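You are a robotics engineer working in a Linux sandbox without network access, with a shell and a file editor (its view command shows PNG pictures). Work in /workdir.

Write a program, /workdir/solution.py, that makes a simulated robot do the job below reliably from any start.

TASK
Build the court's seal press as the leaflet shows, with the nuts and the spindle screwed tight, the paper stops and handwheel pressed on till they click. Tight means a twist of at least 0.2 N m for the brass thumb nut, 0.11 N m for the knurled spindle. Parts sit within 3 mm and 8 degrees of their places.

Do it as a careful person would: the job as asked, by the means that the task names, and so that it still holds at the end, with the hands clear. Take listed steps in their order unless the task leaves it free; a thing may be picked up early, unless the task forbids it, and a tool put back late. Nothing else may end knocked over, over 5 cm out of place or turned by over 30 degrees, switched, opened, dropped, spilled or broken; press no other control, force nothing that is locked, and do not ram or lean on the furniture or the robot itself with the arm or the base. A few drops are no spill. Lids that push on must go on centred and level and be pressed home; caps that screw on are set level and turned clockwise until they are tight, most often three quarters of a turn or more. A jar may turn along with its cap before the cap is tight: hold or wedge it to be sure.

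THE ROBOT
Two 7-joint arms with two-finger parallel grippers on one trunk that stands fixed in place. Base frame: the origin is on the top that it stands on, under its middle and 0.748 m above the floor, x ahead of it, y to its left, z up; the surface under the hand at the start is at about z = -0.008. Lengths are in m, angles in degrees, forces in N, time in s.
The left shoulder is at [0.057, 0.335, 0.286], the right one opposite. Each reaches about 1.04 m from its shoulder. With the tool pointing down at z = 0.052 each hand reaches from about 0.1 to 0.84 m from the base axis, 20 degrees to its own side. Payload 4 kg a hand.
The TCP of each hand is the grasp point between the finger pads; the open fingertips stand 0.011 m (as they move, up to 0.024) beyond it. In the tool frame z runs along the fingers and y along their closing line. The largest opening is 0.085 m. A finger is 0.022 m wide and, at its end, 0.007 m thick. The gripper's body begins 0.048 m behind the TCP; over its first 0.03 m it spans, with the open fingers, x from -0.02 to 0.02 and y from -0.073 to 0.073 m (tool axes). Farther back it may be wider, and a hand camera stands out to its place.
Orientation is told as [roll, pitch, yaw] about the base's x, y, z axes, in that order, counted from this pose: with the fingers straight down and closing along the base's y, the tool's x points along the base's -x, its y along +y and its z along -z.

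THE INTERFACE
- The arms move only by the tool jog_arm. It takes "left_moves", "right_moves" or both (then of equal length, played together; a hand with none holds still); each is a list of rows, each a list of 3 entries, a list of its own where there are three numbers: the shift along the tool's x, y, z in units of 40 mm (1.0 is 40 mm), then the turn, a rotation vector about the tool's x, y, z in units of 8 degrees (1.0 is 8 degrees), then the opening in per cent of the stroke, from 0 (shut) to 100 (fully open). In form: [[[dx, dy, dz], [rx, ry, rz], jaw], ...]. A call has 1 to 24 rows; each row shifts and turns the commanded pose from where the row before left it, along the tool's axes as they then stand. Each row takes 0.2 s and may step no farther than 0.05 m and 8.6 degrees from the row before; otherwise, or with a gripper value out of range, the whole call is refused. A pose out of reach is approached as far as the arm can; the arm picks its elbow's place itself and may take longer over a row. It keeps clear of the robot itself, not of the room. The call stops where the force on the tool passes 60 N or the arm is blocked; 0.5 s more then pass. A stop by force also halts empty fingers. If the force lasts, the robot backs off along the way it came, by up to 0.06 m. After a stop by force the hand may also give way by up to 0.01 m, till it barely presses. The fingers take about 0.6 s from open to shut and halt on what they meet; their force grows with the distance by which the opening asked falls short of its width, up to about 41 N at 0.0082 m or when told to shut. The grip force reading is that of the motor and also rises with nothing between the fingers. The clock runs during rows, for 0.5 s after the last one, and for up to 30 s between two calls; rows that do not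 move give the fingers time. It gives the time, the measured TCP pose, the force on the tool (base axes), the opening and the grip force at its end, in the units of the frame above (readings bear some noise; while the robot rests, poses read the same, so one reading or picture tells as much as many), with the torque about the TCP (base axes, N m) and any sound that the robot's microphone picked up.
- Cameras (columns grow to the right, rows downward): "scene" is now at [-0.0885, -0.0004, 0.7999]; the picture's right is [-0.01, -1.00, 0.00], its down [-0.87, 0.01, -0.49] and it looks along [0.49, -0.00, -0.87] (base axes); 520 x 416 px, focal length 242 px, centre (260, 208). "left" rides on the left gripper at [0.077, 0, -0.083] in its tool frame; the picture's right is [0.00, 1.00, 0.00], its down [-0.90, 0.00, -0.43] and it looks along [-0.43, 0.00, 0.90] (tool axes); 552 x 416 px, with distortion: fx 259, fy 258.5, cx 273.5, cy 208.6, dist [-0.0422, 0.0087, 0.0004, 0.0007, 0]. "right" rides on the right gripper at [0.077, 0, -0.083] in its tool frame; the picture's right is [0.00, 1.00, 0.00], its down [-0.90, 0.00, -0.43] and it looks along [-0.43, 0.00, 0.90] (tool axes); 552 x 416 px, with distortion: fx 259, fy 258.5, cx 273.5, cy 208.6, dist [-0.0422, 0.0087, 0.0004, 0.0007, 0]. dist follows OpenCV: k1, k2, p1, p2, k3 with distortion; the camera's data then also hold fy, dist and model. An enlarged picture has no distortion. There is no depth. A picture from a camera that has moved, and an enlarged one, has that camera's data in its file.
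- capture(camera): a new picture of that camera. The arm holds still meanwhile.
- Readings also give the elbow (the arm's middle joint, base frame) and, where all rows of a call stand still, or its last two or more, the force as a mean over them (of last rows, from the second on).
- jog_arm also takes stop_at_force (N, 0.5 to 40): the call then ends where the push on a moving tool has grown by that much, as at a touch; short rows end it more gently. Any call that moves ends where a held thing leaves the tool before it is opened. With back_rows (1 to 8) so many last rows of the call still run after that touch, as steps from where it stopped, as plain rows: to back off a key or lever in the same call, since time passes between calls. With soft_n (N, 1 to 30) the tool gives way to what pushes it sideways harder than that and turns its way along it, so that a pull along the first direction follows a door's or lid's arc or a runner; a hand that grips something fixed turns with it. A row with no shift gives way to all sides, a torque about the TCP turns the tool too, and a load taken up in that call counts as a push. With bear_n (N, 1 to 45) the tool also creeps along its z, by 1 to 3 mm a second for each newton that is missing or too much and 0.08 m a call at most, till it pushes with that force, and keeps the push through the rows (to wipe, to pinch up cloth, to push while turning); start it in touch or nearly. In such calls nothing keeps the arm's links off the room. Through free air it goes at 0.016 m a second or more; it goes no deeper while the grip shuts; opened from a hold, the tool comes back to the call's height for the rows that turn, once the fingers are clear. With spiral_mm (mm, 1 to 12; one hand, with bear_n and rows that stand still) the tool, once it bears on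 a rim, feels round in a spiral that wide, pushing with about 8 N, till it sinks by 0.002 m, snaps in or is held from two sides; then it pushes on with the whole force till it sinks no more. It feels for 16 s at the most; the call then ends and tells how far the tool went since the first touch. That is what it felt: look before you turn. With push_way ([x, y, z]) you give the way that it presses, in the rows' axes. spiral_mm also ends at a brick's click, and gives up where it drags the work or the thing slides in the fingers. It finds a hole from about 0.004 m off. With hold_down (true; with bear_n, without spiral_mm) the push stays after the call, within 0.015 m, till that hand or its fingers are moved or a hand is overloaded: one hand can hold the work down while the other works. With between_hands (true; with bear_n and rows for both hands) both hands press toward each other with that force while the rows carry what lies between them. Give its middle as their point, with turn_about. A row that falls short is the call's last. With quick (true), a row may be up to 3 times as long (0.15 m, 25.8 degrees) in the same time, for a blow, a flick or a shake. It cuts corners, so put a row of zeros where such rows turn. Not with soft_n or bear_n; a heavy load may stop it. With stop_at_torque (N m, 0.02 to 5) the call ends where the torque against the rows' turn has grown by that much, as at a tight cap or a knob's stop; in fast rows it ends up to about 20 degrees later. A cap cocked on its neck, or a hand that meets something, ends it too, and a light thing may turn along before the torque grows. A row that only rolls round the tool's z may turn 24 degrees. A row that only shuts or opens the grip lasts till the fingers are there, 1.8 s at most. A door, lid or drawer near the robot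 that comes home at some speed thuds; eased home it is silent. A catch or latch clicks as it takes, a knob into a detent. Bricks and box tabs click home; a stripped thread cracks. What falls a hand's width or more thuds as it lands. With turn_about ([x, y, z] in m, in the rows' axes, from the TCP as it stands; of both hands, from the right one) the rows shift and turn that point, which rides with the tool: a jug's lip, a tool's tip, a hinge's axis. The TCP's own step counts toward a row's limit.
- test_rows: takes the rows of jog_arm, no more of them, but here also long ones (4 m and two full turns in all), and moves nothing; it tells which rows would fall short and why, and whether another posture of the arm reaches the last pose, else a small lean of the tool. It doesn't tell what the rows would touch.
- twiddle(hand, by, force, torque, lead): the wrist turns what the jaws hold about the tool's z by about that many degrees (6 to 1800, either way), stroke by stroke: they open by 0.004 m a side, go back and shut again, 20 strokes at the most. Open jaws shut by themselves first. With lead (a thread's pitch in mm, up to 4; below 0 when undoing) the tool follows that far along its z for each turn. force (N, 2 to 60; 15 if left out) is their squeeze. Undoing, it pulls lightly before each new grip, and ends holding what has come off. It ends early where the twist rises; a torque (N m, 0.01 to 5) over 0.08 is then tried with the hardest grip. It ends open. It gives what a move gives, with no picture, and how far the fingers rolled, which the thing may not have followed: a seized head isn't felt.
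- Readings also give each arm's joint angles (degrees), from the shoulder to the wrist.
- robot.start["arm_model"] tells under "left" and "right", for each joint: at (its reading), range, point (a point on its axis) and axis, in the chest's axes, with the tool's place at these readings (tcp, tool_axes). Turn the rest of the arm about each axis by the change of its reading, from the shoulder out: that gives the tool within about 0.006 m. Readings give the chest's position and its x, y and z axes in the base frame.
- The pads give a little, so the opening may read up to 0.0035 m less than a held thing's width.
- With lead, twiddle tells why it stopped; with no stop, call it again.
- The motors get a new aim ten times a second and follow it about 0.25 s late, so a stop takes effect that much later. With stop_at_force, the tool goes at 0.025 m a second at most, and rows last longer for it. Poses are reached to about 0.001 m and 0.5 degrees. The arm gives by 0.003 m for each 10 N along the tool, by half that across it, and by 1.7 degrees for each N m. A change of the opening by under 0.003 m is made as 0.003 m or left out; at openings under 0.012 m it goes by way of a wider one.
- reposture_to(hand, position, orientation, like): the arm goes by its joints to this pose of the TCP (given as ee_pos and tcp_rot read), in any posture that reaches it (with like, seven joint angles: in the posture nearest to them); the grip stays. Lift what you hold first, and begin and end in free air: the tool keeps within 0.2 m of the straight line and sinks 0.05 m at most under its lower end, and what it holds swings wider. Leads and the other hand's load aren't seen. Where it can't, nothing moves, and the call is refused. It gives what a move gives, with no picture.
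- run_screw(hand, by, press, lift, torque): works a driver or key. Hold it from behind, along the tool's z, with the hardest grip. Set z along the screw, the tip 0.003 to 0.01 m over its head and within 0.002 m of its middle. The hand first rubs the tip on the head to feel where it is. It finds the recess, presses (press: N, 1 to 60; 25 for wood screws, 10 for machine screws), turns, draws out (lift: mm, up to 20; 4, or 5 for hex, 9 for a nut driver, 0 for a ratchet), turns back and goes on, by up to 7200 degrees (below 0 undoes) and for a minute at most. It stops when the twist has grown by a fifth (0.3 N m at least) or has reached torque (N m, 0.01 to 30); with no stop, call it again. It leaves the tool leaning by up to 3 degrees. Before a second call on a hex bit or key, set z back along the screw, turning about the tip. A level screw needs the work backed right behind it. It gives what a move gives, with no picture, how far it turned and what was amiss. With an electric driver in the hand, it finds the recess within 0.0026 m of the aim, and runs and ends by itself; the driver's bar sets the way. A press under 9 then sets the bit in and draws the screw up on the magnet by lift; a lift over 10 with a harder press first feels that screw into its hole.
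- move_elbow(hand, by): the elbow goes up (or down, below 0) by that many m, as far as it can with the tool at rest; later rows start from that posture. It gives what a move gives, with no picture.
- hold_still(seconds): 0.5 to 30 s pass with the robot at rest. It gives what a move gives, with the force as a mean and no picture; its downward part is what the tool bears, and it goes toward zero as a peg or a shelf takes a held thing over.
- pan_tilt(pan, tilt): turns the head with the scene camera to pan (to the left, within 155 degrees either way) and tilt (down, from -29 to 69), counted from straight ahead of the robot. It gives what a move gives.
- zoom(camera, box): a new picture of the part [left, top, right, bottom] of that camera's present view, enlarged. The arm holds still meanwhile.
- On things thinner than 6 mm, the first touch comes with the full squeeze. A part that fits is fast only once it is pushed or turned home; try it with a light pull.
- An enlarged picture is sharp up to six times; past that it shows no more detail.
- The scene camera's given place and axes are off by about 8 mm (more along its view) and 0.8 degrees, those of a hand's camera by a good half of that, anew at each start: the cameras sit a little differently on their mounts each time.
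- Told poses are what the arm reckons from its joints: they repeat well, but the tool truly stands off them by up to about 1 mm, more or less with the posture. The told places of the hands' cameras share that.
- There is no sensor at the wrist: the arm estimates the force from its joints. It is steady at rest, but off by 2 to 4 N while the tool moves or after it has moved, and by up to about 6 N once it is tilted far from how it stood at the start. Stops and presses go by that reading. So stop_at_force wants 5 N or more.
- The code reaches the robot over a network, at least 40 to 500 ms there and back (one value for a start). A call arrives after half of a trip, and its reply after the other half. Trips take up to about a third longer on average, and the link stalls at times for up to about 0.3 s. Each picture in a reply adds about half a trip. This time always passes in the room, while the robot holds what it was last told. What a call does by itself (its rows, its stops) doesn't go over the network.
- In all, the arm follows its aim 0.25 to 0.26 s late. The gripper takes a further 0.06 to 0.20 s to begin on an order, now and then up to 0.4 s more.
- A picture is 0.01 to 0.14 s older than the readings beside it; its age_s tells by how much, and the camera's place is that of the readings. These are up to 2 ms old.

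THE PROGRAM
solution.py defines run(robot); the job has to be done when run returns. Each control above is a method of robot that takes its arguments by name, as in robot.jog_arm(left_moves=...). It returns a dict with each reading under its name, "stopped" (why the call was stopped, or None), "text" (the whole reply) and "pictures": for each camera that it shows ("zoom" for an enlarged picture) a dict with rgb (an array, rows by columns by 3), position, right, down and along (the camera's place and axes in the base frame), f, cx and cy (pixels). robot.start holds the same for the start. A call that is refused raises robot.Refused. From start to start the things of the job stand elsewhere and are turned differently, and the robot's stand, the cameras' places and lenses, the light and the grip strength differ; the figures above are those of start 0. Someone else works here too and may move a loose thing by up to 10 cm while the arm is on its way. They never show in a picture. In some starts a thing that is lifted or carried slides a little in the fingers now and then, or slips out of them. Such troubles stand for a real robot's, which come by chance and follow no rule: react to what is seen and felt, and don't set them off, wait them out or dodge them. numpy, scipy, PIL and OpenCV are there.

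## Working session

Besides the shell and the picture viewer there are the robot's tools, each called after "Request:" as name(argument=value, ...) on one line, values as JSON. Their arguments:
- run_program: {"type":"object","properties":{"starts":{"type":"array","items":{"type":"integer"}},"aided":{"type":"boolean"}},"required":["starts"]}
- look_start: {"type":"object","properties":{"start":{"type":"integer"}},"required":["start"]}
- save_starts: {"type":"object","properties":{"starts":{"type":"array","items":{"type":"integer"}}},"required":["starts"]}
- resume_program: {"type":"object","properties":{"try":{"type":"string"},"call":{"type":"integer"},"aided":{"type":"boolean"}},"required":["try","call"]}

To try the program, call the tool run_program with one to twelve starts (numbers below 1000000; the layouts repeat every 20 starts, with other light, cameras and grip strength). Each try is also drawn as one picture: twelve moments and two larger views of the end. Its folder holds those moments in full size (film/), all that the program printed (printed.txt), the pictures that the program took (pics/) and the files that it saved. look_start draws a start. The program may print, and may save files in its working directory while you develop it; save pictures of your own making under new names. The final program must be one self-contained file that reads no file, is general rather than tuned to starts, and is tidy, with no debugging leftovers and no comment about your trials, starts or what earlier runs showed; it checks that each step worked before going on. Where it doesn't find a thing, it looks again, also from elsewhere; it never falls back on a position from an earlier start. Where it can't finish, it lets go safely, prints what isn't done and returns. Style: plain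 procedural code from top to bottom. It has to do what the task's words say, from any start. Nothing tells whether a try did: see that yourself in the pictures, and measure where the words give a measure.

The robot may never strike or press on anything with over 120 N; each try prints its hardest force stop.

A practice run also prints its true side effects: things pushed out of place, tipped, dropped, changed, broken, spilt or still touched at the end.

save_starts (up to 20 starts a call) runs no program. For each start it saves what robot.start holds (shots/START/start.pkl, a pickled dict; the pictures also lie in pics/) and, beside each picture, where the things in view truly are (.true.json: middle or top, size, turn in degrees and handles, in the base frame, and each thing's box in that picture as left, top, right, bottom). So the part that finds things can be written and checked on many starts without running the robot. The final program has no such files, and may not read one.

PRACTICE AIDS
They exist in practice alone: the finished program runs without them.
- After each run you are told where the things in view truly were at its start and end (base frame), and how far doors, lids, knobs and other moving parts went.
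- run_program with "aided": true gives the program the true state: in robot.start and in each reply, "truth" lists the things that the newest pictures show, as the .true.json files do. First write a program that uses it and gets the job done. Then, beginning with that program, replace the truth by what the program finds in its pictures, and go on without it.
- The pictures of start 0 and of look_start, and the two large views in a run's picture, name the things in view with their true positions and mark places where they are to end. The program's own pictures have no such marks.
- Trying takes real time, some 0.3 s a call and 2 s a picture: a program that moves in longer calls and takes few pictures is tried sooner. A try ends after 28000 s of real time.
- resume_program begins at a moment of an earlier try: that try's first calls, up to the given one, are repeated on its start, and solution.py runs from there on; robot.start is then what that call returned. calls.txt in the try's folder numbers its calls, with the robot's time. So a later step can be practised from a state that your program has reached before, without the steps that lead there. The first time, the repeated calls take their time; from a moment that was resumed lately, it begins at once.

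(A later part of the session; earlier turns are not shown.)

```bash
cd /workdir && cat > solution.py <<'EOF'
import numpy as np
def run(robot):
    # both hands out to the sides
    l=[[[0.5,1.0,0],[0,0,0],100]]*5
    r=[[[0.5,-1.1,0],[0,0,0],100]]*5
    o=robot.jog_arm(left_moves=l,right_moves=r)
    print(o['text']); print(o.keys(), o['pictures'].keys())
    o=robot.jog_arm(right_moves=[[[0,-1.0,0],[0,0,0],100]]*3)
    o=robot.capture(camera='scene'); print(o['text'], o['pictures'].keys())
    o=robot.zoom(camera='scene',box=[175,90,310,198]); print(o['text']); print({k:(v if k!='rgb' else v.shape) for k,v in o['pictures']['zoom'].items()})
    for b in ([180,98,250,154],[235,98,305,154],[180,135,250,191],[235,135,305,191],[150,170,250,250],[240,165,360,261],[215,180,295,244]):
        robot.zoom(camera='scene',box=b)
EOF
python3 - <<'EOF'
import json
for s in range(20):
    T={}
    seen=[]
    for c in ('scene','left','right'):
        for t in json.load(open(f'/workdir/shots/{s}/pics/000_{c}.true.json'))['things']:
            k=(t['name'],tuple(t['centre']))
            if k not in T: T[k]=t
    print('--- start',s,len(T))
    for k,t in sorted(T.items()):
        print('  %-20s'%t['name'],t['centre'],t['size'],t['yaw'],t['tilt'],t['foot_top_z'], {a:b for a,b in t.items() if a not in ('name','centre','size','yaw','tilt','foot_top_z','box')} or '')
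EOF
```

```text
--- start 0 16
  black handwheel      [0.369, -0.125, 0.01] [0.054, 0.054, 0.016] -83.0 0 [0.002, 0.017] 
  brass seal die       [0.287, -0.15, 0.024] [0.038, 0.038, 0.045] -83.0 0 [0.002, 0.047] 
  brass thumb nut      [0.351, -0.223, 0.009] [0.026, 0.026, 0.014] 174.0 0 [0.002, 0.016] 
  brass thumb nut      [0.387, 0.367, 0.002] [0.026, 0.026, 0.014] 112.0 23 [-0.011, 0.014] 
  green bridge         [0.466, -0.147, 0.017] [0.136, 0.03, 0.015] 101.0 0 [0.01, 0.025] 
  knurled spindle      [0.371, 0.174, 0.015] [0.026, 0.026, 0.048] 32.0 90 [0.002, 0.028] 
  long black pillar    [0.238, 0.329, 0.02] [0.019, 0.019, 0.036] 89.0 0 [0.002, 0.038] 
  long black pillar    [0.446, -0.279, 0.02] [0.019, 0.019, 0.036] 117.0 0 [0.002, 0.038] 
  red counter die      [0.275, 0.122, 0.008] [0.038, 0.038, 0.012] 74.0 0 [0.002, 0.014] 
  seal press base      [0.332, 0.017, 0.055] [0.15, 0.09, 0.106] -83.0 0 [0.002, 0.108] 
  seal press leaflet   [0.585, 0.047, 0.125] [0.42, 0.193, 0.265] -83.0 0 [-0.008, 0.257] 
  short brass pillar   [0.395, -0.206, 0.014] [0.019, 0.019, 0.024] 174.0 0 [0.002, 0.026] 
  short brass pillar   [0.413, 0.045, 0.014] [0.019, 0.019, 0.024] -18.0 0 [0.002, 0.026] 
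  steel guide bar      [0.413, 0.218, 0.014] [0.132, 0.024, 0.008] -83.0 0 [0.01, 0.018] 
  white paper stop     [0.344, -0.345, -0.002] [0.013, 0.013, 0.028] 77.0 90 [-0.009, 0.006] 
  white paper stop     [0.437, 0.296, 0.008] [0.013, 0.013, 0.028] -84.0 90 [0.002, 0.015] 
--- start 1 16
  black handwheel      [0.303, -0.143, 0.017] [0.054, 0.054, 0.016] -96.0 0 [0.009, 0.025] 
  brass seal die       [0.38, -0.064, 0.032] [0.038, 0.038, 0.045] 100.0 0 [0.009, 0.054] 
  brass thumb nut      [0.34, 0.329, 0.016] [0.026, 0.026, 0.014] 96.0 0 [0.009, 0.023] 
  brass thumb nut      [0.432, -0.263, 0.009] [0.026, 0.026, 0.014] 129.0 22 [-0.005, 0.022] 
  green bridge         [0.383, -0.197, 0.025] [0.136, 0.03, 0.015] -96.0 0 [0.017, 0.032] 
  knurled spindle      [0.316, 0.222, 0.022] [0.026, 0.026, 0.048] 96.0 90 [0.009, 0.035] 
  long black pillar    [0.36, 0.231, 0.027] [0.019, 0.019, 0.036] 11.0 0 [0.009, 0.045] 
  long black pillar    [0.376, -0.294, 0.027] [0.019, 0.019, 0.036] 34.0 0 [0.009, 0.045] 
  red counter die      [0.252, 0.169, 0.015] [0.038, 0.038, 0.012] -96.0 0 [0.009, 0.021] 
  seal press base      [0.299, 0.003, 0.062] [0.15, 0.09, 0.106] -96.0 0 [0.009, 0.115] 
  seal press board     [0.314, 0.002, 0.017] [0.66, 0.27, 0.036] -96.0 0 [-0.001, 0.035] 
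  seal press leaflet   [0.552, -0.025, 0.132] [0.42, 0.193, 0.265] -96.0 0 [-0.001, 0.264] 
  short brass pillar   [0.221, -0.312, 0.021] [0.019, 0.019, 0.024] -153.0 0 [0.009, 0.033] 
  short brass pillar   [0.353, 0.095, 0.021] [0.019, 0.019, 0.024] -5.0 0 [0.009, 0.033] 
  steel guide bar      [0.425, 0.18, 0.021] [0.132, 0.024, 0.008] -96.0 0 [0.017, 0.025] 
  white paper stop     [0.258, 0.298, 0.015] [0.013, 0.013, 0.028] 9.0 90 [0.009, 0.022] 
--- start 2 16
  black handwheel      [0.277, -0.209, 0.01] [0.054, 0.054, 0.016] -119.0 0 [0.002, 0.018] 
  brass seal die       [0.422, -0.114, 0.025] [0.038, 0.038, 0.045] -155.0 0 [0.002, 0.047] 
  brass thumb nut      [0.345, -0.363, 0.009] [0.026, 0.026, 0.014] 53.0 0 [0.002, 0.016] 
  brass thumb nut      [0.371, 0.259, 0.009] [0.026, 0.026, 0.014] -68.0 0 [0.002, 0.016] 
  green bridge         [0.418, -0.268, 0.018] [0.136, 0.03, 0.015] -97.0 0 [0.01, 0.025] 
  knurled spindle      [0.38, 0.044, 0.015] [0.026, 0.026, 0.048] 159.0 90 [0.0, 0.03] 
  long black pillar    [0.328, 0.219, 0.02] [0.019, 0.019, 0.036] 32.0 0 [0.002, 0.038] 
  long black pillar    [0.4, -0.397, 0.02] [0.019, 0.019, 0.036] -176.0 0 [0.002, 0.038] 
  red counter die      [0.351, 0.148, 0.008] [0.038, 0.038, 0.012] -33.0 0 [0.002, 0.014] 
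  seal press base      [0.336, -0.068, 0.056] [0.15, 0.09, 0.106] -97.0 0 [0.002, 0.109] 
  seal press leaflet   [0.589, -0.097, 0.125] [0.42, 0.193, 0.265] -97.0 0 [-0.008, 0.258] 
  short brass pillar   [0.387, 0.094, 0.014] [0.019, 0.019, 0.024] 84.0 0 [0.002, 0.026] 
  short brass pillar   [0.474, -0.343, 0.002] [0.019, 0.019, 0.024] -96.0 90 [-0.011, 0.015] 
  steel guide bar      [0.462, 0.109, 0.014] [0.132, 0.024, 0.008] -97.0 0 [0.01, 0.018] 
  white paper stop     [0.363, 0.214, 0.009] [0.013, 0.013, 0.028] -150.0 90 [0.001, 0.016] 
  white paper stop     [0.364, -0.458, -0.001] [0.013, 0.013, 0.028] -100.0 90 [-0.008, 0.006] 
--- start 3 16
  black handwheel      [0.3, -0.119, 0.009] [0.054, 0.054, 0.016] -89.0 0 [0.001, 0.017] 
  brass seal die       [0.215, -0.136, 0.024] [0.038, 0.038, 0.045] -89.0 0 [0.001, 0.046] 
  brass thumb nut      [0.25, 0.345, 0.008] [0.026, 0.026, 0.014] -177.0 0 [0.001, 0.015] 
  brass thumb nut      [0.275, -0.294, 0.008] [0.026, 0.026, 0.014] 40.0 0 [0.001, 0.015] 
  green bridge         [0.386, -0.162, 0.017] [0.136, 0.03, 0.015] -89.0 0 [0.009, 0.024] 
  knurled spindle      [0.326, 0.135, 0.014] [0.026, 0.026, 0.048] -64.0 90 [0.001, 0.027] 
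  long black pillar    [0.328, 0.288, 0.019] [0.019, 0.019, 0.036] 75.0 0 [0.001, 0.037] 
  long black pillar    [0.391, -0.286, 0.019] [0.019, 0.019, 0.036] 140.0 0 [0.001, 0.037] 
  red counter die      [0.381, 0.006, 0.007] [0.038, 0.038, 0.012] 15.0 0 [0.001, 0.013] 
  seal press base      [0.276, 0.026, 0.055] [0.15, 0.09, 0.106] -89.0 0 [0.001, 0.108] 
  seal press leaflet   [0.531, 0.032, 0.124] [0.42, 0.193, 0.265] -89.0 0 [-0.009, 0.257] 
  short brass pillar   [0.185, -0.293, 0.013] [0.019, 0.019, 0.024] -34.0 0 [0.001, 0.025] 
  short brass pillar   [0.27, 0.189, 0.013] [0.019, 0.019, 0.024] 89.0 0 [0.001, 0.025] 
  steel guide bar      [0.377, 0.218, 0.013] [0.132, 0.024, 0.008] -89.0 0 [0.009, 0.017] 
  white paper stop     [0.268, 0.308, 0.008] [0.013, 0.013, 0.028] -71.0 90 [0.001, 0.014] 
  white paper stop     [0.338, -0.205, 0.008] [0.013, 0.013, 0.028] 56.0 90 [0.001, 0.014] 
--- start 4 16
  black handwheel      [0.262, -0.079, 0.016] [0.054, 0.054, 0.016] -91.0 0 [0.009, 0.024] 
  brass seal die       [0.177, -0.092, 0.031] [0.038, 0.038, 0.045] -91.0 0 [0.009, 0.054] 
  brass thumb nut      [0.238, -0.188, 0.016] [0.026, 0.026, 0.014] 86.0 0 [0.009, 0.023] 
  brass thumb nut      [0.399, 0.306, 0.016] [0.026, 0.026, 0.014] -15.0 0 [0.009, 0.023] 
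  green bridge         [0.333, -0.004, 0.016] [0.136, 0.03, 0.015] -94.0 0 [0.009, 0.024] 
  knurled spindle      [0.273, 0.237, 0.022] [0.026, 0.026, 0.048] -39.0 90 [0.009, 0.035] 
  long black pillar    [0.311, -0.211, 0.027] [0.019, 0.019, 0.036] 26.0 0 [0.009, 0.045] 
  long black pillar    [0.317, 0.31, 0.027] [0.019, 0.019, 0.036] -42.0 0 [0.009, 0.045] 
  red counter die      [0.216, 0.213, 0.015] [0.038, 0.038, 0.012] 160.0 0 [0.009, 0.021] 
  seal press base      [0.246, 0.066, 0.062] [0.15, 0.09, 0.106] -91.0 0 [0.009, 0.115] 
  seal press leaflet   [0.5, 0.06, 0.131] [0.42, 0.193, 0.265] -91.0 0 [-0.001, 0.264] 
  short brass pillar   [0.27, 0.165, 0.021] [0.019, 0.019, 0.024] 91.0 0 [0.009, 0.033] 
  short brass pillar   [0.349, -0.248, 0.021] [0.019, 0.019, 0.024] 132.0 0 [0.009, 0.033] 
  steel guide bar      [0.355, 0.254, 0.021] [0.132, 0.024, 0.008] -91.0 0 [0.017, 0.025] 
  white paper stop     [0.218, -0.247, 0.015] [0.013, 0.013, 0.028] -159.0 90 [0.009, 0.022] 
  white paper stop     [0.236, 0.381, 0.015] [0.013, 0.013, 0.028] 10.0 90 [0.009, 0.022] 
--- start 5 16
  black handwheel      [0.256, -0.164, 0.014] [0.054, 0.054, 0.016] 52.0 0 [0.007, 0.022] 
  brass seal die       [0.423, -0.076, 0.029] [0.038, 0.038, 0.045] 179.0 0 [0.007, 0.052] 
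  brass thumb nut      [0.271, -0.319, 0.014] [0.026, 0.026, 0.014] 158.0 0 [0.007, 0.021] 
  brass thumb nut      [0.309, 0.306, 0.014] [0.026, 0.026, 0.014] -17.0 0 [0.007, 0.021] 
  green bridge         [0.398, -0.194, 0.022] [0.136, 0.03, 0.015] -94.0 0 [0.015, 0.03] 
  knurled spindle      [0.226, -0.058, 0.02] [0.026, 0.026, 0.048] -2.0 90 [0.007, 0.033] 
  long black pillar    [0.247, 0.296, 0.025] [0.019, 0.019, 0.036] -74.0 0 [0.007, 0.043] 
  long black pillar    [0.348, -0.318, 0.025] [0.019, 0.019, 0.036] 131.0 0 [0.007, 0.043] 
  red counter die      [0.226, 0.059, 0.013] [0.038, 0.038, 0.012] -68.0 0 [0.007, 0.019] 
  seal press base      [0.306, 0.003, 0.06] [0.15, 0.09, 0.106] -94.0 0 [0.007, 0.113] 
  seal press leaflet   [0.56, -0.014, 0.129] [0.42, 0.193, 0.265] -94.0 0 [-0.003, 0.262] 
  short brass pillar   [0.324, 0.171, 0.019] [0.019, 0.019, 0.024] 82.0 0 [0.007, 0.031] 
  short brass pillar   [0.46, -0.281, 0.006] [0.019, 0.019, 0.024] 84.0 90 [-0.007, 0.019] 
  steel guide bar      [0.424, 0.185, 0.019] [0.132, 0.024, 0.008] -94.0 0 [0.015, 0.023] 
  white paper stop     [0.337, -0.273, 0.013] [0.013, 0.013, 0.028] 122.0 90 [0.006, 0.02] 
  white paper stop     [0.353, 0.269, 0.013] [0.013, 0.013, 0.028] 26.0 90 [0.006, 0.02] 
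--- start 6 16
  black handwheel      [0.307, -0.157, 0.01] [0.054, 0.054, 0.016] -101.0 0 [0.003, 0.018] 
  brass seal die       [0.235, -0.161, 0.025] [0.038, 0.038, 0.045] -75.0 0 [0.003, 0.048] 
  brass thumb nut      [0.283, 0.302, 0.01] [0.026, 0.026, 0.014] -137.0 0 [0.003, 0.017] 
  brass thumb nut      [0.341, -0.287, 0.01] [0.026, 0.026, 0.014] 69.0 0 [0.003, 0.017] 
  green bridge         [0.401, -0.162, 0.018] [0.136, 0.03, 0.015] -92.0 0 [0.011, 0.026] 
  knurled spindle      [0.233, 0.214, 0.016] [0.026, 0.026, 0.048] 123.0 90 [-0.002, 0.033] 
  long black pillar    [0.195, -0.282, 0.021] [0.019, 0.019, 0.036] 29.0 0 [0.003, 0.039] 
  long black pillar    [0.333, 0.27, 0.021] [0.019, 0.019, 0.036] 6.0 0 [0.003, 0.039] 
  red counter die      [0.408, 0.117, 0.009] [0.038, 0.038, 0.012] 162.0 0 [0.003, 0.015] 
  seal press base      [0.293, 0.032, 0.056] [0.15, 0.09, 0.106] -92.0 0 [0.003, 0.109] 
  seal press board     [0.308, 0.032, 0.011] [0.66, 0.27, 0.036] -92.0 0 [-0.007, 0.029] 
  seal press leaflet   [0.548, 0.024, 0.125] [0.42, 0.193, 0.265] -92.0 0 [-0.007, 0.258] 
  short brass pillar   [0.219, -0.245, 0.015] [0.019, 0.019, 0.024] -92.0 0 [0.003, 0.027] 
  short brass pillar   [0.278, 0.15, 0.015] [0.019, 0.019, 0.024] -107.0 0 [0.003, 0.027] 
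  steel guide bar      [0.404, 0.219, 0.015] [0.132, 0.024, 0.008] -92.0 0 [0.011, 0.019] 
  white paper stop     [0.424, 0.321, 0.009] [0.013, 0.013, 0.028] -123.0 90 [0.001, 0.016] 
--- start 7 16
  black handwheel      [0.298, -0.123, 0.012] [0.054, 0.054, 0.016] 167.0 0 [0.005, 0.02] 
  brass seal die       [0.455, -0.041, 0.027] [0.038, 0.038, 0.045] -157.0 0 [0.005, 0.05] 
  brass thumb nut      [0.35, -0.271, 0.012] [0.026, 0.026, 0.014] 42.0 0 [0.005, 0.019] 
  brass thumb nut      [0.414, 0.307, 0.012] [0.026, 0.026, 0.014] -62.0 0 [0.005, 0.019] 
  green bridge         [0.466, -0.166, 0.02] [0.136, 0.03, 0.015] -84.0 0 [0.013, 0.028] 
  knurled spindle      [0.405, -0.138, 0.018] [0.026, 0.026, 0.048] -132.0 90 [-0.001, 0.036] 
  long black pillar    [0.355, -0.344, 0.004] [0.019, 0.019, 0.036] -2.0 90 [-0.007, 0.015] 
  long black pillar    [0.361, 0.252, 0.023] [0.019, 0.019, 0.036] -52.0 0 [0.005, 0.041] 
  red counter die      [0.462, 0.06, 0.011] [0.038, 0.038, 0.012] 87.0 0 [0.005, 0.017] 
  seal press base      [0.342, 0.012, 0.058] [0.15, 0.09, 0.106] -84.0 0 [0.005, 0.111] 
  seal press leaflet   [0.596, 0.038, 0.127] [0.42, 0.193, 0.265] -84.0 0 [-0.005, 0.26] 
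  short brass pillar   [0.416, 0.047, 0.017] [0.019, 0.019, 0.024] 86.0 0 [0.005, 0.029] 
  short brass pillar   [0.451, -0.269, 0.017] [0.019, 0.019, 0.024] -164.0 0 [0.005, 0.029] 
  steel guide bar      [0.427, 0.212, 0.017] [0.132, 0.024, 0.008] -84.0 0 [0.013, 0.021] 
  white paper stop     [0.363, 0.289, 0.011] [0.013, 0.013, 0.028] 57.0 90 [0.004, 0.019] 
  white paper stop     [0.43, -0.26, 0.011] [0.013, 0.013, 0.028] -159.0 90 [0.004, 0.018] 
--- start 8 15
  black handwheel      [0.272, -0.154, 0.011] [0.054, 0.054, 0.016] -90.0 0 [0.003, 0.018] 
  brass seal die       [0.172, -0.156, 0.025] [0.038, 0.038, 0.045] 76.0 0 [0.003, 0.048] 
  brass thumb nut      [0.194, -0.269, 0.01] [0.026, 0.026, 0.014] 4.0 0 [0.003, 0.017] 
  brass thumb nut      [0.237, 0.271, 0.01] [0.026, 0.026, 0.014] 57.0 0 [0.003, 0.017] 
  green bridge         [0.357, -0.199, 0.018] [0.136, 0.03, 0.015] -90.0 0 [0.011, 0.026] 
  knurled spindle      [0.304, 0.174, 0.016] [0.026, 0.026, 0.048] 140.0 90 [0.003, 0.029] 
  long black pillar    [0.295, 0.264, 0.021] [0.019, 0.019, 0.036] 118.0 0 [0.003, 0.039] 
  long black pillar    [0.303, -0.241, 0.021] [0.019, 0.019, 0.036] -69.0 0 [0.003, 0.039] 
  red counter die      [0.217, 0.164, 0.009] [0.038, 0.038, 0.012] 112.0 0 [0.003, 0.015] 
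  seal press base      [0.252, -0.009, 0.056] [0.15, 0.09, 0.106] -90.0 0 [0.003, 0.109] 
  seal press board     [0.267, -0.009, 0.011] [0.66, 0.27, 0.036] -90.0 0 [-0.007, 0.029] 
  seal press leaflet   [0.507, -0.009, 0.126] [0.42, 0.193, 0.265] -90.0 0 [-0.007, 0.258] 
  short brass pillar   [0.356, 0.071, 0.015] [0.019, 0.019, 0.024] -171.0 0 [0.003, 0.027] 
  steel guide bar      [0.357, 0.181, 0.015] [0.132, 0.024, 0.008] -90.0 0 [0.011, 0.019] 
  white paper stop     [0.331, 0.273, 0.009] [0.013, 0.013, 0.028] -31.0 90 [0.003, 0.016] 
--- start 9 16
  black handwheel      [0.452, 0.022, 0.01] [0.054, 0.054, 0.016] -89.0 0 [0.003, 0.018] 
  brass seal die       [0.29, -0.25, 0.025] [0.038, 0.038, 0.045] 75.0 0 [0.003, 0.048] 
  brass thumb nut      [0.44, -0.365, 0.01] [0.026, 0.026, 0.014] -46.0 0 [0.003, 0.017] 
  brass thumb nut      [0.485, 0.268, 0.01] [0.026, 0.026, 0.014] 154.0 0 [0.003, 0.017] 
  green bridge         [0.398, -0.16, 0.01] [0.136, 0.03, 0.015] -1.0 0 [0.003, 0.018] 
  knurled spindle      [0.398, 0.09, 0.016] [0.026, 0.026, 0.048] 151.0 90 [0.003, 0.029] 
  long black pillar    [0.223, -0.302, 0.021] [0.019, 0.019, 0.036] -162.0 0 [0.003, 0.039] 
  long black pillar    [0.246, 0.292, 0.021] [0.019, 0.019, 0.036] -40.0 0 [0.003, 0.039] 
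  red counter die      [0.369, 0.158, 0.009] [0.038, 0.038, 0.012] 36.0 0 [0.003, 0.015] 
  seal press base      [0.335, -0.034, 0.056] [0.15, 0.09, 0.106] -92.0 0 [0.003, 0.109] 
  seal press leaflet   [0.589, -0.045, 0.125] [0.42, 0.193, 0.265] -92.0 0 [-0.007, 0.258] 
  short brass pillar   [0.257, 0.004, 0.015] [0.019, 0.019, 0.024] 159.0 0 [0.003, 0.027] 
  short brass pillar   [0.387, -0.258, 0.015] [0.019, 0.019, 0.024] -30.0 0 [0.003, 0.027] 
  steel guide bar      [0.448, 0.151, 0.015] [0.132, 0.024, 0.008] -92.0 0 [0.011, 0.019] 
  white paper stop     [0.242, -0.398, -0.001] [0.013, 0.013, 0.028] -58.0 90 [-0.01, 0.008] 
  white paper stop     [0.309, 0.314, -0.001] [0.013, 0.013, 0.028] 71.0 90 [-0.01, 0.008] 
--- start 10 16
  black handwheel      [0.318, -0.242, 0.013] [0.054, 0.054, 0.016] -97.0 0 [0.005, 0.021] 
  brass seal die       [0.255, -0.226, 0.028] [0.038, 0.038, 0.045] 2.0 0 [0.005, 0.05] 
  brass thumb nut      [0.295, -0.423, 0.012] [0.026, 0.026, 0.014] -146.0 0 [0.005, 0.019] 
  brass thumb nut      [0.505, 0.148, 0.007] [0.026, 0.026, 0.014] -50.0 42 [-0.011, 0.024] 
  green bridge         [0.397, -0.297, 0.021] [0.136, 0.03, 0.015] -97.0 0 [0.013, 0.028] 
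  knurled spindle      [0.386, 0.077, 0.018] [0.026, 0.026, 0.048] 175.0 90 [0.005, 0.031] 
  long black pillar    [0.21, -0.413, 0.023] [0.019, 0.019, 0.036] 99.0 0 [0.005, 0.041] 
  long black pillar    [0.428, 0.193, 0.023] [0.019, 0.019, 0.036] -101.0 0 [0.005, 0.041] 
  red counter die      [0.393, -0.154, 0.011] [0.038, 0.038, 0.012] -116.0 0 [0.005, 0.017] 
  seal press base      [0.315, -0.096, 0.058] [0.15, 0.09, 0.106] -97.0 0 [0.005, 0.112] 
  seal press board     [0.33, -0.097, 0.013] [0.66, 0.27, 0.036] -97.0 0 [-0.005, 0.031] 
  seal press leaflet   [0.568, -0.126, 0.128] [0.42, 0.193, 0.265] -97.0 0 [-0.005, 0.261] 
  short brass pillar   [0.257, 0.027, 0.017] [0.019, 0.019, 0.024] 128.0 0 [0.005, 0.029] 
  short brass pillar   [0.374, -0.462, 0.004] [0.019, 0.019, 0.024] -5.0 90 [-0.007, 0.016] 
  steel guide bar      [0.442, 0.08, 0.017] [0.132, 0.024, 0.008] -97.0 0 [0.013, 0.021] 
  white paper stop     [0.415, -0.391, 0.012] [0.013, 0.013, 0.028] 120.0 90 [0.005, 0.018] 
--- start 11 16
  black handwheel      [0.278, -0.147, 0.013] [0.054, 0.054, 0.016] -97.0 0 [0.005, 0.02] 
  brass seal die       [0.191, -0.176, 0.027] [0.038, 0.038, 0.045] -97.0 0 [0.005, 0.05] 
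  brass thumb nut      [0.273, -0.323, 0.012] [0.026, 0.026, 0.014] 68.0 0 [0.005, 0.019] 
  brass thumb nut      [0.362, 0.263, 0.012] [0.026, 0.026, 0.014] -52.0 0 [0.005, 0.019] 
  green bridge         [0.357, -0.201, 0.02] [0.136, 0.03, 0.015] -97.0 0 [0.013, 0.028] 
  knurled spindle      [0.404, 0.025, 0.018] [0.026, 0.026, 0.048] -84.0 90 [0.005, 0.031] 
  long black pillar    [0.193, -0.247, 0.023] [0.019, 0.019, 0.036] 143.0 0 [0.005, 0.041] 
  long black pillar    [0.233, 0.366, 0.004] [0.019, 0.019, 0.036] 170.0 90 [-0.009, 0.017] 
  red counter die      [0.354, -0.083, 0.011] [0.038, 0.038, 0.012] 19.0 0 [0.005, 0.017] 
  seal press base      [0.275, 0.0, 0.058] [0.15, 0.09, 0.106] -97.0 0 [0.005, 0.111] 
  seal press leaflet   [0.528, -0.029, 0.128] [0.42, 0.193, 0.265] -97.0 0 [-0.005, 0.26] 
  short brass pillar   [0.208, -0.304, 0.017] [0.019, 0.019, 0.024] 58.0 0 [0.005, 0.029] 
  short brass pillar   [0.353, 0.092, 0.017] [0.019, 0.019, 0.024] 158.0 0 [0.005, 0.029] 
  steel guide bar      [0.401, 0.176, 0.017] [0.132, 0.024, 0.008] -97.0 0 [0.013, 0.021] 
  white paper stop     [0.315, -0.268, 0.011] [0.013, 0.013, 0.028] -98.0 90 [0.005, 0.018] 
  white paper stop     [0.411, 0.296, 0.011] [0.013, 0.013, 0.028] 121.0 90 [0.005, 0.018] 
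--- start 12 16
  black handwheel      [0.395, -0.049, 0.015] [0.054, 0.054, 0.016] 84.0 0 [0.007, 0.023] 
  brass seal die       [0.249, -0.197, 0.03] [0.038, 0.038, 0.045] 119.0 0 [0.007, 0.052] 
  brass thumb nut      [0.258, -0.266, 0.014] [0.026, 0.026, 0.014] -179.0 0 [0.007, 0.021] 
  brass thumb nut      [0.406, 0.32, 0.007] [0.026, 0.026, 0.014] -174.0 22 [-0.006, 0.019] 
  green bridge         [0.379, -0.212, 0.023] [0.136, 0.03, 0.015] -97.0 0 [0.015, 0.03] 
  knurled spindle      [0.199, -0.108, 0.02] [0.026, 0.026, 0.048] 129.0 90 [0.005, 0.035] 
  long black pillar    [0.183, -0.284, 0.025] [0.019, 0.019, 0.036] -163.0 0 [0.007, 0.043] 
  long black pillar    [0.497, 0.236, 0.006] [0.019, 0.019, 0.036] 83.0 90 [-0.005, 0.017] 
  red counter die      [0.377, 0.187, 0.013] [0.038, 0.038, 0.012] 110.0 0 [0.007, 0.019] 
  seal press base      [0.297, -0.01, 0.06] [0.15, 0.09, 0.106] -97.0 0 [0.007, 0.114] 
  seal press leaflet   [0.555, -0.018, 0.13] [0.42, 0.193, 0.265] -97.0 0 [-0.003, 0.262] 
  short brass pillar   [0.342, -0.376, 0.006] [0.019, 0.019, 0.024] -10.0 90 [-0.005, 0.017] 
  short brass pillar   [0.367, 0.083, 0.019] [0.019, 0.019, 0.024] 68.0 0 [0.007, 0.031] 
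  steel guide bar      [0.425, 0.165, 0.019] [0.132, 0.024, 0.008] -97.0 0 [0.015, 0.023] 
  white paper stop     [0.24, -0.32, 0.014] [0.013, 0.013, 0.028] 53.0 90 [0.006, 0.021] 
  white paper stop     [0.286, 0.351, 0.004] [0.013, 0.013, 0.028] 60.0 90 [-0.005, 0.012] 
--- start 13 16
  black handwheel      [0.3, -0.191, 0.012] [0.054, 0.054, 0.016] -19.0 0 [0.004, 0.02] 
  brass seal die       [0.205, -0.151, 0.027] [0.038, 0.038, 0.045] 30.0 0 [0.004, 0.049] 
  brass thumb nut      [0.272, -0.312, 0.011] [0.026, 0.026, 0.014] 126.0 0 [0.004, 0.018] 
  brass thumb nut      [0.344, 0.248, 0.011] [0.026, 0.026, 0.014] 86.0 0 [0.004, 0.018] 
  green bridge         [0.393, -0.196, 0.02] [0.136, 0.03, 0.015] -90.0 0 [0.012, 0.027] 
  knurled spindle      [0.219, 0.082, 0.017] [0.026, 0.026, 0.048] 30.0 90 [-0.001, 0.036] 
  long black pillar    [0.293, 0.261, 0.022] [0.019, 0.019, 0.036] 101.0 0 [0.004, 0.04] 
  long black pillar    [0.412, -0.319, 0.022] [0.019, 0.019, 0.036] -87.0 0 [0.004, 0.04] 
  red counter die      [0.368, -0.019, 0.01] [0.038, 0.038, 0.012] -90.0 0 [0.004, 0.016] 
  seal press base      [0.287, -0.006, 0.058] [0.15, 0.09, 0.106] -90.0 0 [0.004, 0.111] 
  seal press board     [0.302, -0.006, 0.012] [0.66, 0.27, 0.036] -90.0 0 [-0.006, 0.03] 
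  seal press leaflet   [0.542, -0.005, 0.127] [0.42, 0.193, 0.265] -90.0 0 [-0.006, 0.26] 
  short brass pillar   [0.352, -0.364, 0.004] [0.019, 0.019, 0.024] 179.0 90 [-0.009, 0.017] 
  short brass pillar   [0.408, 0.086, 0.016] [0.019, 0.019, 0.024] 148.0 0 [0.004, 0.028] 
  steel guide bar      [0.392, 0.184, 0.016] [0.132, 0.024, 0.008] -90.0 0 [0.012, 0.02] 
  white paper stop     [0.325, -0.277, 0.011] [0.013, 0.013, 0.028] 62.0 90 [0.003, 0.018] 
--- start 14 16
  black handwheel      [0.444, -0.045, 0.009] [0.054, 0.054, 0.016] -105.0 0 [0.002, 0.017] 
  brass seal die       [0.327, -0.16, 0.024] [0.038, 0.038, 0.045] -40.0 0 [0.002, 0.047] 
  brass thumb nut      [0.342, -0.26, 0.009] [0.026, 0.026, 0.014] 57.0 0 [0.002, 0.016] 
  brass thumb nut      [0.377, 0.326, 0.009] [0.026, 0.026, 0.014] 80.0 0 [0.002, 0.016] 
  green bridge         [0.454, -0.166, 0.017] [0.136, 0.03, 0.015] -83.0 0 [0.01, 0.025] 
  knurled spindle      [0.419, 0.105, 0.015] [0.026, 0.026, 0.048] 167.0 90 [0.002, 0.028] 
  long black pillar    [0.175, 0.323, 0.02] [0.019, 0.019, 0.036] -48.0 0 [0.002, 0.038] 
  long black pillar    [0.458, -0.27, 0.02] [0.019, 0.019, 0.036] -58.0 0 [0.002, 0.038] 
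  red counter die      [0.238, 0.11, 0.008] [0.038, 0.038, 0.012] 100.0 0 [0.002, 0.014] 
  seal press base      [0.327, 0.01, 0.055] [0.15, 0.09, 0.106] -83.0 0 [0.002, 0.108] 
  seal press leaflet   [0.579, 0.041, 0.124] [0.42, 0.193, 0.265] -83.0 0 [-0.008, 0.257] 
  short brass pillar   [0.304, 0.163, 0.014] [0.019, 0.019, 0.024] 85.0 0 [0.002, 0.026] 
  short brass pillar   [0.382, -0.224, 0.014] [0.019, 0.019, 0.024] 88.0 0 [0.002, 0.026] 
  steel guide bar      [0.408, 0.211, 0.014] [0.132, 0.024, 0.008] -83.0 0 [0.01, 0.018] 
  white paper stop     [0.301, 0.353, -0.002] [0.013, 0.013, 0.028] 62.0 90 [-0.011, 0.007] 
  white paper stop     [0.41, -0.317, 0.005] [0.013, 0.013, 0.028] -128.0 140 [-0.011, 0.022] 
--- start 15 16
  black handwheel      [0.439, -0.106, 0.017] [0.054, 0.054, 0.016] 179.0 0 [0.009, 0.024] 
  brass seal die       [0.261, -0.141, 0.031] [0.038, 0.038, 0.045] 100.0 0 [0.009, 0.054] 
  brass thumb nut      [0.33, 0.256, 0.016] [0.026, 0.026, 0.014] 94.0 0 [0.009, 0.023] 
  brass thumb nut      [0.468, -0.352, 0.016] [0.026, 0.026, 0.014] -100.0 0 [0.009, 0.023] 
  green bridge         [0.452, -0.249, 0.024] [0.136, 0.03, 0.015] -89.0 0 [0.017, 0.032] 
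  knurled spindle      [0.333, 0.095, 0.022] [0.026, 0.026, 0.048] 111.0 90 [0.009, 0.035] 
  long black pillar    [0.27, 0.261, 0.027] [0.019, 0.019, 0.036] 81.0 0 [0.009, 0.045] 
  long black pillar    [0.384, -0.314, 0.027] [0.019, 0.019, 0.036] -33.0 0 [0.009, 0.045] 
  red counter die      [0.308, 0.157, 0.015] [0.038, 0.038, 0.012] -84.0 0 [0.009, 0.021] 
  seal press base      [0.345, -0.06, 0.062] [0.15, 0.09, 0.106] -89.0 0 [0.009, 0.115] 
  seal press leaflet   [0.6, -0.057, 0.131] [0.42, 0.193, 0.265] -89.0 0 [-0.001, 0.264] 
  short brass pillar   [0.287, -0.365, 0.021] [0.019, 0.019, 0.024] -101.0 0 [0.009, 0.033] 
  short brass pillar   [0.327, 0.042, 0.021] [0.019, 0.019, 0.024] 88.0 0 [0.009, 0.033] 
  steel guide bar      [0.449, 0.131, 0.021] [0.132, 0.024, 0.008] -89.0 0 [0.017, 0.025] 
  white paper stop     [0.332, -0.346, 0.015] [0.013, 0.013, 0.028] 48.0 90 [0.009, 0.022] 
  white paper stop     [0.369, 0.265, 0.015] [0.013, 0.013, 0.028] -52.0 90 [0.009, 0.022] 
--- start 16 16
  black handwheel      [0.365, -0.077, 0.016] [0.054, 0.054, 0.016] 179.0 0 [0.009, 0.024] 
  brass seal die       [0.236, -0.129, 0.031] [0.038, 0.038, 0.045] 85.0 0 [0.009, 0.054] 
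  brass thumb nut      [0.238, -0.332, 0.016] [0.026, 0.026, 0.014] -131.0 0 [0.009, 0.023] 
  brass thumb nut      [0.26, 0.288, 0.016] [0.026, 0.026, 0.014] 7.0 0 [0.009, 0.023] 
  green bridge         [0.364, -0.19, 0.024] [0.136, 0.03, 0.015] 103.0 0 [0.017, 0.032] 
  knurled spindle      [0.346, 0.127, 0.022] [0.026, 0.026, 0.048] -102.0 90 [0.009, 0.035] 
  long black pillar    [0.15, -0.275, 0.027] [0.019, 0.019, 0.036] 48.0 0 [0.009, 0.045] 
  long black pillar    [0.346, 0.214, 0.027] [0.019, 0.019, 0.036] -148.0 0 [0.009, 0.045] 
  red counter die      [0.381, 0.019, 0.015] [0.038, 0.038, 0.012] -85.0 0 [0.009, 0.021] 
  seal press base      [0.272, -0.023, 0.062] [0.15, 0.09, 0.106] -94.0 0 [0.009, 0.115] 
  seal press board     [0.287, -0.024, 0.017] [0.66, 0.27, 0.036] -94.0 0 [-0.001, 0.035] 
  seal press leaflet   [0.526, -0.042, 0.131] [0.42, 0.193, 0.265] -94.0 0 [-0.001, 0.264] 
  short brass pillar   [0.261, 0.191, 0.021] [0.019, 0.019, 0.024] 68.0 0 [0.009, 0.033] 
  short brass pillar   [0.429, -0.307, 0.008] [0.019, 0.019, 0.024] 89.0 90 [-0.005, 0.021] 
  steel guide bar      [0.39, 0.159, 0.021] [0.132, 0.024, 0.008] -94.0 0 [0.017, 0.025] 
  white paper stop     [0.37, 0.249, 0.015] [0.013, 0.013, 0.028] -7.0 90 [0.009, 0.022] 
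--- start 17 16
  black handwheel      [0.313, -0.062, 0.014] [0.054, 0.054, 0.016] 127.0 0 [0.006, 0.022] 
  brass seal die       [0.44, 0.122, 0.029] [0.038, 0.038, 0.045] -122.0 0 [0.006, 0.051] 
  brass thumb nut      [0.364, 0.445, 0.008] [0.026, 0.026, 0.014] 148.0 41 [-0.01, 0.025] 
  brass thumb nut      [0.398, -0.117, 0.013] [0.026, 0.026, 0.014] -92.0 0 [0.006, 0.02] 
  green bridge         [0.448, -0.083, 0.022] [0.136, 0.03, 0.015] -89.0 0 [0.014, 0.029] 
  knurled spindle      [0.455, 0.061, 0.019] [0.026, 0.026, 0.048] 19.0 90 [0.006, 0.032] 
  long black pillar    [0.358, 0.352, 0.024] [0.019, 0.019, 0.036] -11.0 0 [0.006, 0.042] 
  long black pillar    [0.363, -0.245, 0.005] [0.019, 0.019, 0.036] 5.0 90 [-0.006, 0.016] 
  red counter die      [0.303, 0.279, 0.012] [0.038, 0.038, 0.012] 116.0 0 [0.006, 0.018] 
  seal press base      [0.34, 0.105, 0.059] [0.15, 0.09, 0.106] -89.0 0 [0.006, 0.113] 
  seal press leaflet   [0.594, 0.11, 0.129] [0.42, 0.193, 0.265] -89.0 0 [-0.004, 0.261] 
  short brass pillar   [0.329, 0.205, 0.018] [0.019, 0.019, 0.024] 165.0 0 [0.006, 0.03] 
  short brass pillar   [0.471, -0.176, 0.018] [0.019, 0.019, 0.024] -161.0 0 [0.006, 0.03] 
  steel guide bar      [0.441, 0.297, 0.018] [0.132, 0.024, 0.008] -89.0 0 [0.014, 0.022] 
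  white paper stop     [0.306, 0.387, 0.013] [0.013, 0.013, 0.028] 55.0 90 [0.006, 0.019] 
  white paper stop     [0.308, -0.138, 0.013] [0.013, 0.013, 0.028] -91.0 90 [0.006, 0.019] 
--- start 18 16
  black handwheel      [0.383, -0.06, 0.014] [0.054, 0.054, 0.016] 114.0 0 [0.007, 0.022] 
  brass seal die       [0.261, -0.213, 0.029] [0.038, 0.038, 0.045] -141.0 0 [0.007, 0.052] 
  brass thumb nut      [0.226, -0.329, 0.014] [0.026, 0.026, 0.014] -93.0 0 [0.007, 0.021] 
  brass thumb nut      [0.368, 0.296, 0.014] [0.026, 0.026, 0.014] 81.0 0 [0.007, 0.021] 
  green bridge         [0.376, -0.215, 0.022] [0.136, 0.03, 0.015] -94.0 0 [0.015, 0.03] 
  knurled spindle      [0.275, -0.142, 0.02] [0.026, 0.026, 0.048] 74.0 90 [0.007, 0.033] 
  long black pillar    [0.316, -0.261, 0.025] [0.019, 0.019, 0.036] 56.0 0 [0.007, 0.043] 
  long black pillar    [0.334, 0.252, 0.025] [0.019, 0.019, 0.036] -128.0 0 [0.007, 0.043] 
  red counter die      [0.217, 0.114, 0.013] [0.038, 0.038, 0.012] 11.0 0 [0.007, 0.019] 
  seal press base      [0.284, -0.018, 0.06] [0.15, 0.09, 0.106] -94.0 0 [0.007, 0.113] 
  seal press board     [0.299, -0.019, 0.015] [0.66, 0.27, 0.036] -94.0 0 [-0.003, 0.033] 
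  seal press leaflet   [0.542, -0.02, 0.129] [0.42, 0.193, 0.265] -93.0 0 [-0.003, 0.262] 
  short brass pillar   [0.203, -0.273, 0.019] [0.019, 0.019, 0.024] -134.0 0 [0.007, 0.031] 
  short brass pillar   [0.338, 0.157, 0.019] [0.019, 0.019, 0.024] 14.0 0 [0.007, 0.031] 
  steel guide bar      [0.402, 0.164, 0.019] [0.132, 0.024, 0.008] -94.0 0 [0.015, 0.023] 
  white paper stop     [0.349, -0.316, 0.013] [0.013, 0.013, 0.028] 23.0 90 [0.007, 0.02] 
--- start 19 16
  black handwheel      [0.314, -0.156, 0.011] [0.054, 0.054, 0.016] -92.0 0 [0.003, 0.019] 
  brass seal die       [0.42, -0.043, 0.026] [0.038, 0.038, 0.045] 3.0 0 [0.003, 0.048] 
  brass thumb nut      [0.186, -0.345, 0.005] [0.026, 0.026, 0.014] -10.0 42 [-0.01, 0.02] 
  brass thumb nut      [0.361, 0.315, 0.01] [0.026, 0.026, 0.014] -19.0 0 [0.003, 0.017] 
  green bridge         [0.398, -0.204, 0.019] [0.136, 0.03, 0.015] -92.0 0 [0.011, 0.026] 
  knurled spindle      [0.408, 0.023, 0.016] [0.026, 0.026, 0.048] 89.0 90 [0.003, 0.029] 
  long black pillar    [0.185, -0.301, 0.021] [0.019, 0.019, 0.036] 33.0 0 [0.003, 0.039] 
  long black pillar    [0.445, 0.271, 0.021] [0.019, 0.019, 0.036] -21.0 0 [0.003, 0.039] 
  red counter die      [0.239, 0.116, 0.009] [0.038, 0.038, 0.012] 20.0 0 [0.003, 0.015] 
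  seal press base      [0.3, -0.01, 0.057] [0.15, 0.09, 0.106] -92.0 0 [0.003, 0.11] 
  seal press board     [0.315, -0.011, 0.011] [0.66, 0.27, 0.036] -92.0 0 [-0.007, 0.029] 
  seal press leaflet   [0.554, -0.019, 0.126] [0.42, 0.193, 0.265] -92.0 0 [-0.007, 0.259] 
  short brass pillar   [0.334, 0.166, 0.015] [0.019, 0.019, 0.024] -80.0 0 [0.003, 0.027] 
  short brass pillar   [0.335, -0.281, 0.015] [0.019, 0.019, 0.024] -40.0 0 [0.003, 0.027] 
  steel guide bar      [0.411, 0.176, 0.015] [0.132, 0.024, 0.008] -92.0 0 [0.011, 0.019] 
  white paper stop     [0.316, 0.223, 0.01] [0.013, 0.013, 0.028] -127.0 90 [0.003, 0.016] 
```

Request:
run_program(starts=[0])

```text
start 0: the program ran to its end; ended at 9 s after 11 calls; force stops 0; side effects: none; picture: runs/003_start0/film.png
truly, at the start (base frame, m): red counter die middle [0.275, 0.122, 0.008], turned 74.0 degrees; brass seal die middle [0.287, -0.15, 0.024], turned -83.0 degrees; steel guide bar middle [0.413, 0.218, 0.014], turned -83.0 degrees; green bridge middle [0.466, -0.147, 0.017], turned 101.0 degrees; long black pillar middle [0.238, 0.329, 0.02], turned 89.0 degrees; short brass pillar middle [0.413, 0.045, 0.014], turned -18.0 degrees; long black pillar middle [0.446, -0.279, 0.02], turned 117.0 degrees; short brass pillar middle [0.395, -0.206, 0.014], turned 174.0 degrees; brass thumb nut middle [0.387, 0.367, 0.002], turned 112.0 degrees; white paper stop middle [0.437, 0.296, 0.008], turned -84.0 degrees; brass thumb nut middle [0.351, -0.223, 0.009], turned 174.0 degrees; white paper stop middle [0.344, -0.345, -0.002], turned 77.0 degrees; knurled spindle middle [0.371, 0.174, 0.015], turned 32.0 degrees; black handwheel middle [0.369, -0.125, 0.01], turned -83.0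 degrees; seal press leaflet middle [0.585, 0.047, 0.125], turned -83.0 degrees; seal press base middle [0.332, 0.017, 0.055], turned -83.0 degrees
truly, at the end (base frame, m): red counter die middle [0.275, 0.122, 0.008], turned 74.0 degrees; brass seal die middle [0.287, -0.15, 0.024], turned -83.0 degrees; steel guide bar middle [0.413, 0.218, 0.014], turned -83.0 degrees; green bridge middle [0.466, -0.147, 0.017], turned 101.0 degrees; long black pillar middle [0.238, 0.329, 0.02], turned 89.0 degrees; short brass pillar middle [0.413, 0.045, 0.014], turned -18.0 degrees; long black pillar middle [0.446, -0.279, 0.02], turned 117.0 degrees; short brass pillar middle [0.395, -0.206, 0.014], turned 174.0 degrees; brass thumb nut middle [0.387, 0.367, 0.002], turned 112.0 degrees; white paper stop middle [0.437, 0.296, 0.008], turned -84.0 degrees; brass thumb nut middle [0.351, -0.223, 0.009], turned 174.0 degrees; white paper stop middle [0.344, -0.345, -0.002], turned 77.0 degrees; knurled spindle middle [0.371, 0.174, 0.015], turned 32.0 degrees; black handwheel middle [0.369, -0.125, 0.01], turned -83.0 degrees
time: 3.0
left_ee_pos: [0.3881, 0.4388, 0.2747]
left_tcp_rot: [-0.1, -0.1, 0.0]
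left_contact_force: [-0.9, 0.2, 1.1]
left_moment: [0.09, -0.33, -0.05]
left_opening: 0.0851
left_grasp_force: 0.2
left_joint angles: [-77.0, 31.8, -88.2, 103.2, 32.5, 77.8, 161.4]
left_elbow: [0.0969, 0.543, 0.6472]
right_ee_pos: [0.3476, -0.3232, 0.245]
right_tcp_rot: [0.0, 0.1, 0.0]
right_contact_force: [0.5, -0.2, -0.2]
right_moment: [0.05, 0.14, -0.16]
right_opening: 0.0851
right_grasp_force: 0.2
right_joint angles: [-42.3, 4.1, -45.4, 116.0, 3.3, 61.2, 175.4]
right_elbow: [0.0742, -0.3521, 0.7059]
left joints allow a turn about the tool's z of: [50.0, -360.0]
right joints allow a turn about the tool's z of: [350.0, 0.0]
chest position: [0.0001, 0.0002, 0.2857]
chest axes: [[1.0, 0.0, 0.0], [0.0, 1.0, 0.0], [0.0, 0.0, 1.0]]
head pan, tilt: [-0.4, 60.4]
dict_keys(['stopped', 'text', 'time', 'left_ee_pos', 'left_tcp_rot', 'left_contact_force', 'left_moment', 'left_opening', 'left_grasp_force', 'left_joint angles', 'left_elbow', 'right_ee_pos', 'right_tcp_rot', 'right_contact_force', 'right_moment', 'right_opening', 'right_grasp_force', 'right_joint angles', 'right_elbow', "left joints allow a turn about the tool's z of", "right joints allow a turn about the tool's z of", 'chest position', 'chest axes', 'head pan, tilt', 'pictures']) dict_keys([])
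taken dict_keys(['scene'])
3.85 times; it has an f, cx and cy of its own
{'position': array([-8.850e-02, -5.000e-04,  7.999e-01]), 'right': array([-0.0063, -1.    ,  0.    ]), 'down': array([-0.8691,  0.0055, -0.4947]), 'along': array([ 0.4947, -0.0031, -0.8691]), 'f': 932.8, 'cx': 327.4, 'cy': 454.5, 'age_s': 0.036, 'rgb': (416, 520, 3)}
```

```bash
cd /workdir && ls -R runs/003_start0 && cat runs/003_start0/calls.txt && cat > mont.py <<'EOF'
import sys
from PIL import Image
def mont(files,out,cols=2,scale=1.0):
    ims=[Image.open(f).convert('RGB') for f in files]
    ims=[i.resize((int(i.width*scale),int(i.height*scale)),Image.LANCZOS) for i in ims]
    w=max(i.width for i in ims);h=max(i.height for i in ims)
    rows=(len(ims)+cols-1)//cols
    M=Image.new('RGB',(w*cols,h*rows))
    for k,i in enumerate(ims): M.paste(i,((k%cols)*w,(k//cols)*h))
    M.save(out)
if __name__=='__main__':
    mont(sys.argv[4:],sys.argv[1],int(sys.argv[2]),float(sys.argv[3]))
EOF
mkdir -p v; F=$(ls runs/003_start0/pics/*zoom*.png); echo $F; python3 mont.py v/a.png 2 1.7 $(echo $F | cut -d' ' -f2-5); python3 mont.py v/b.png 2 1.7 $(echo $F | cut -d' ' -f1,6-8)
```

```text
runs/003_start0:
calls.txt
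film
film.png
pics
printed.txt
solution.py

runs/003_start0/film:
00_0s.png
01_0s.png
02_5s.png
03_5s.png
04_5s.png
05_5s.png
06_5s.png
07_5s.png
08_5s.png
09_5s.png
10_9s.png
11_9s.png

runs/003_start0/pics:
000_left.json
000_left.png
000_right.json
000_right.png
000_scene.json
000_scene.png
004_scene.json
004_scene.png
005_zoom.json
005_zoom.png
006_zoom.json
006_zoom.png
007_zoom.json
007_zoom.png
008_zoom.json
008_zoom.png
009_zoom.json
009_zoom.png
010_zoom.json
010_zoom.png
011_zoom.json
011_zoom.png
012_zoom.json
012_zoom.png
1 3.0 s jog_arm
2 5.1 s jog_arm
3 5.4 s capture
4 5.8 s zoom
5 6.2 s zoom
6 6.6 s zoom
7 7.0 s zoom
8 7.4 s zoom
9 7.8 s zoom
10 8.2 s zoom
11 8.6 s zoom
runs/003_start0/pics/005_zoom.png runs/003_start0/pics/006_zoom.png runs/003_start0/pics/007_zoom.png runs/003_start0/pics/008_zoom.png runs/003_start0/pics/009_zoom.png runs/003_start0/pics/010_zoom.png runs/003_start0/pics/011_zoom.png runs/003_start0/pics/012_zoom.png
```

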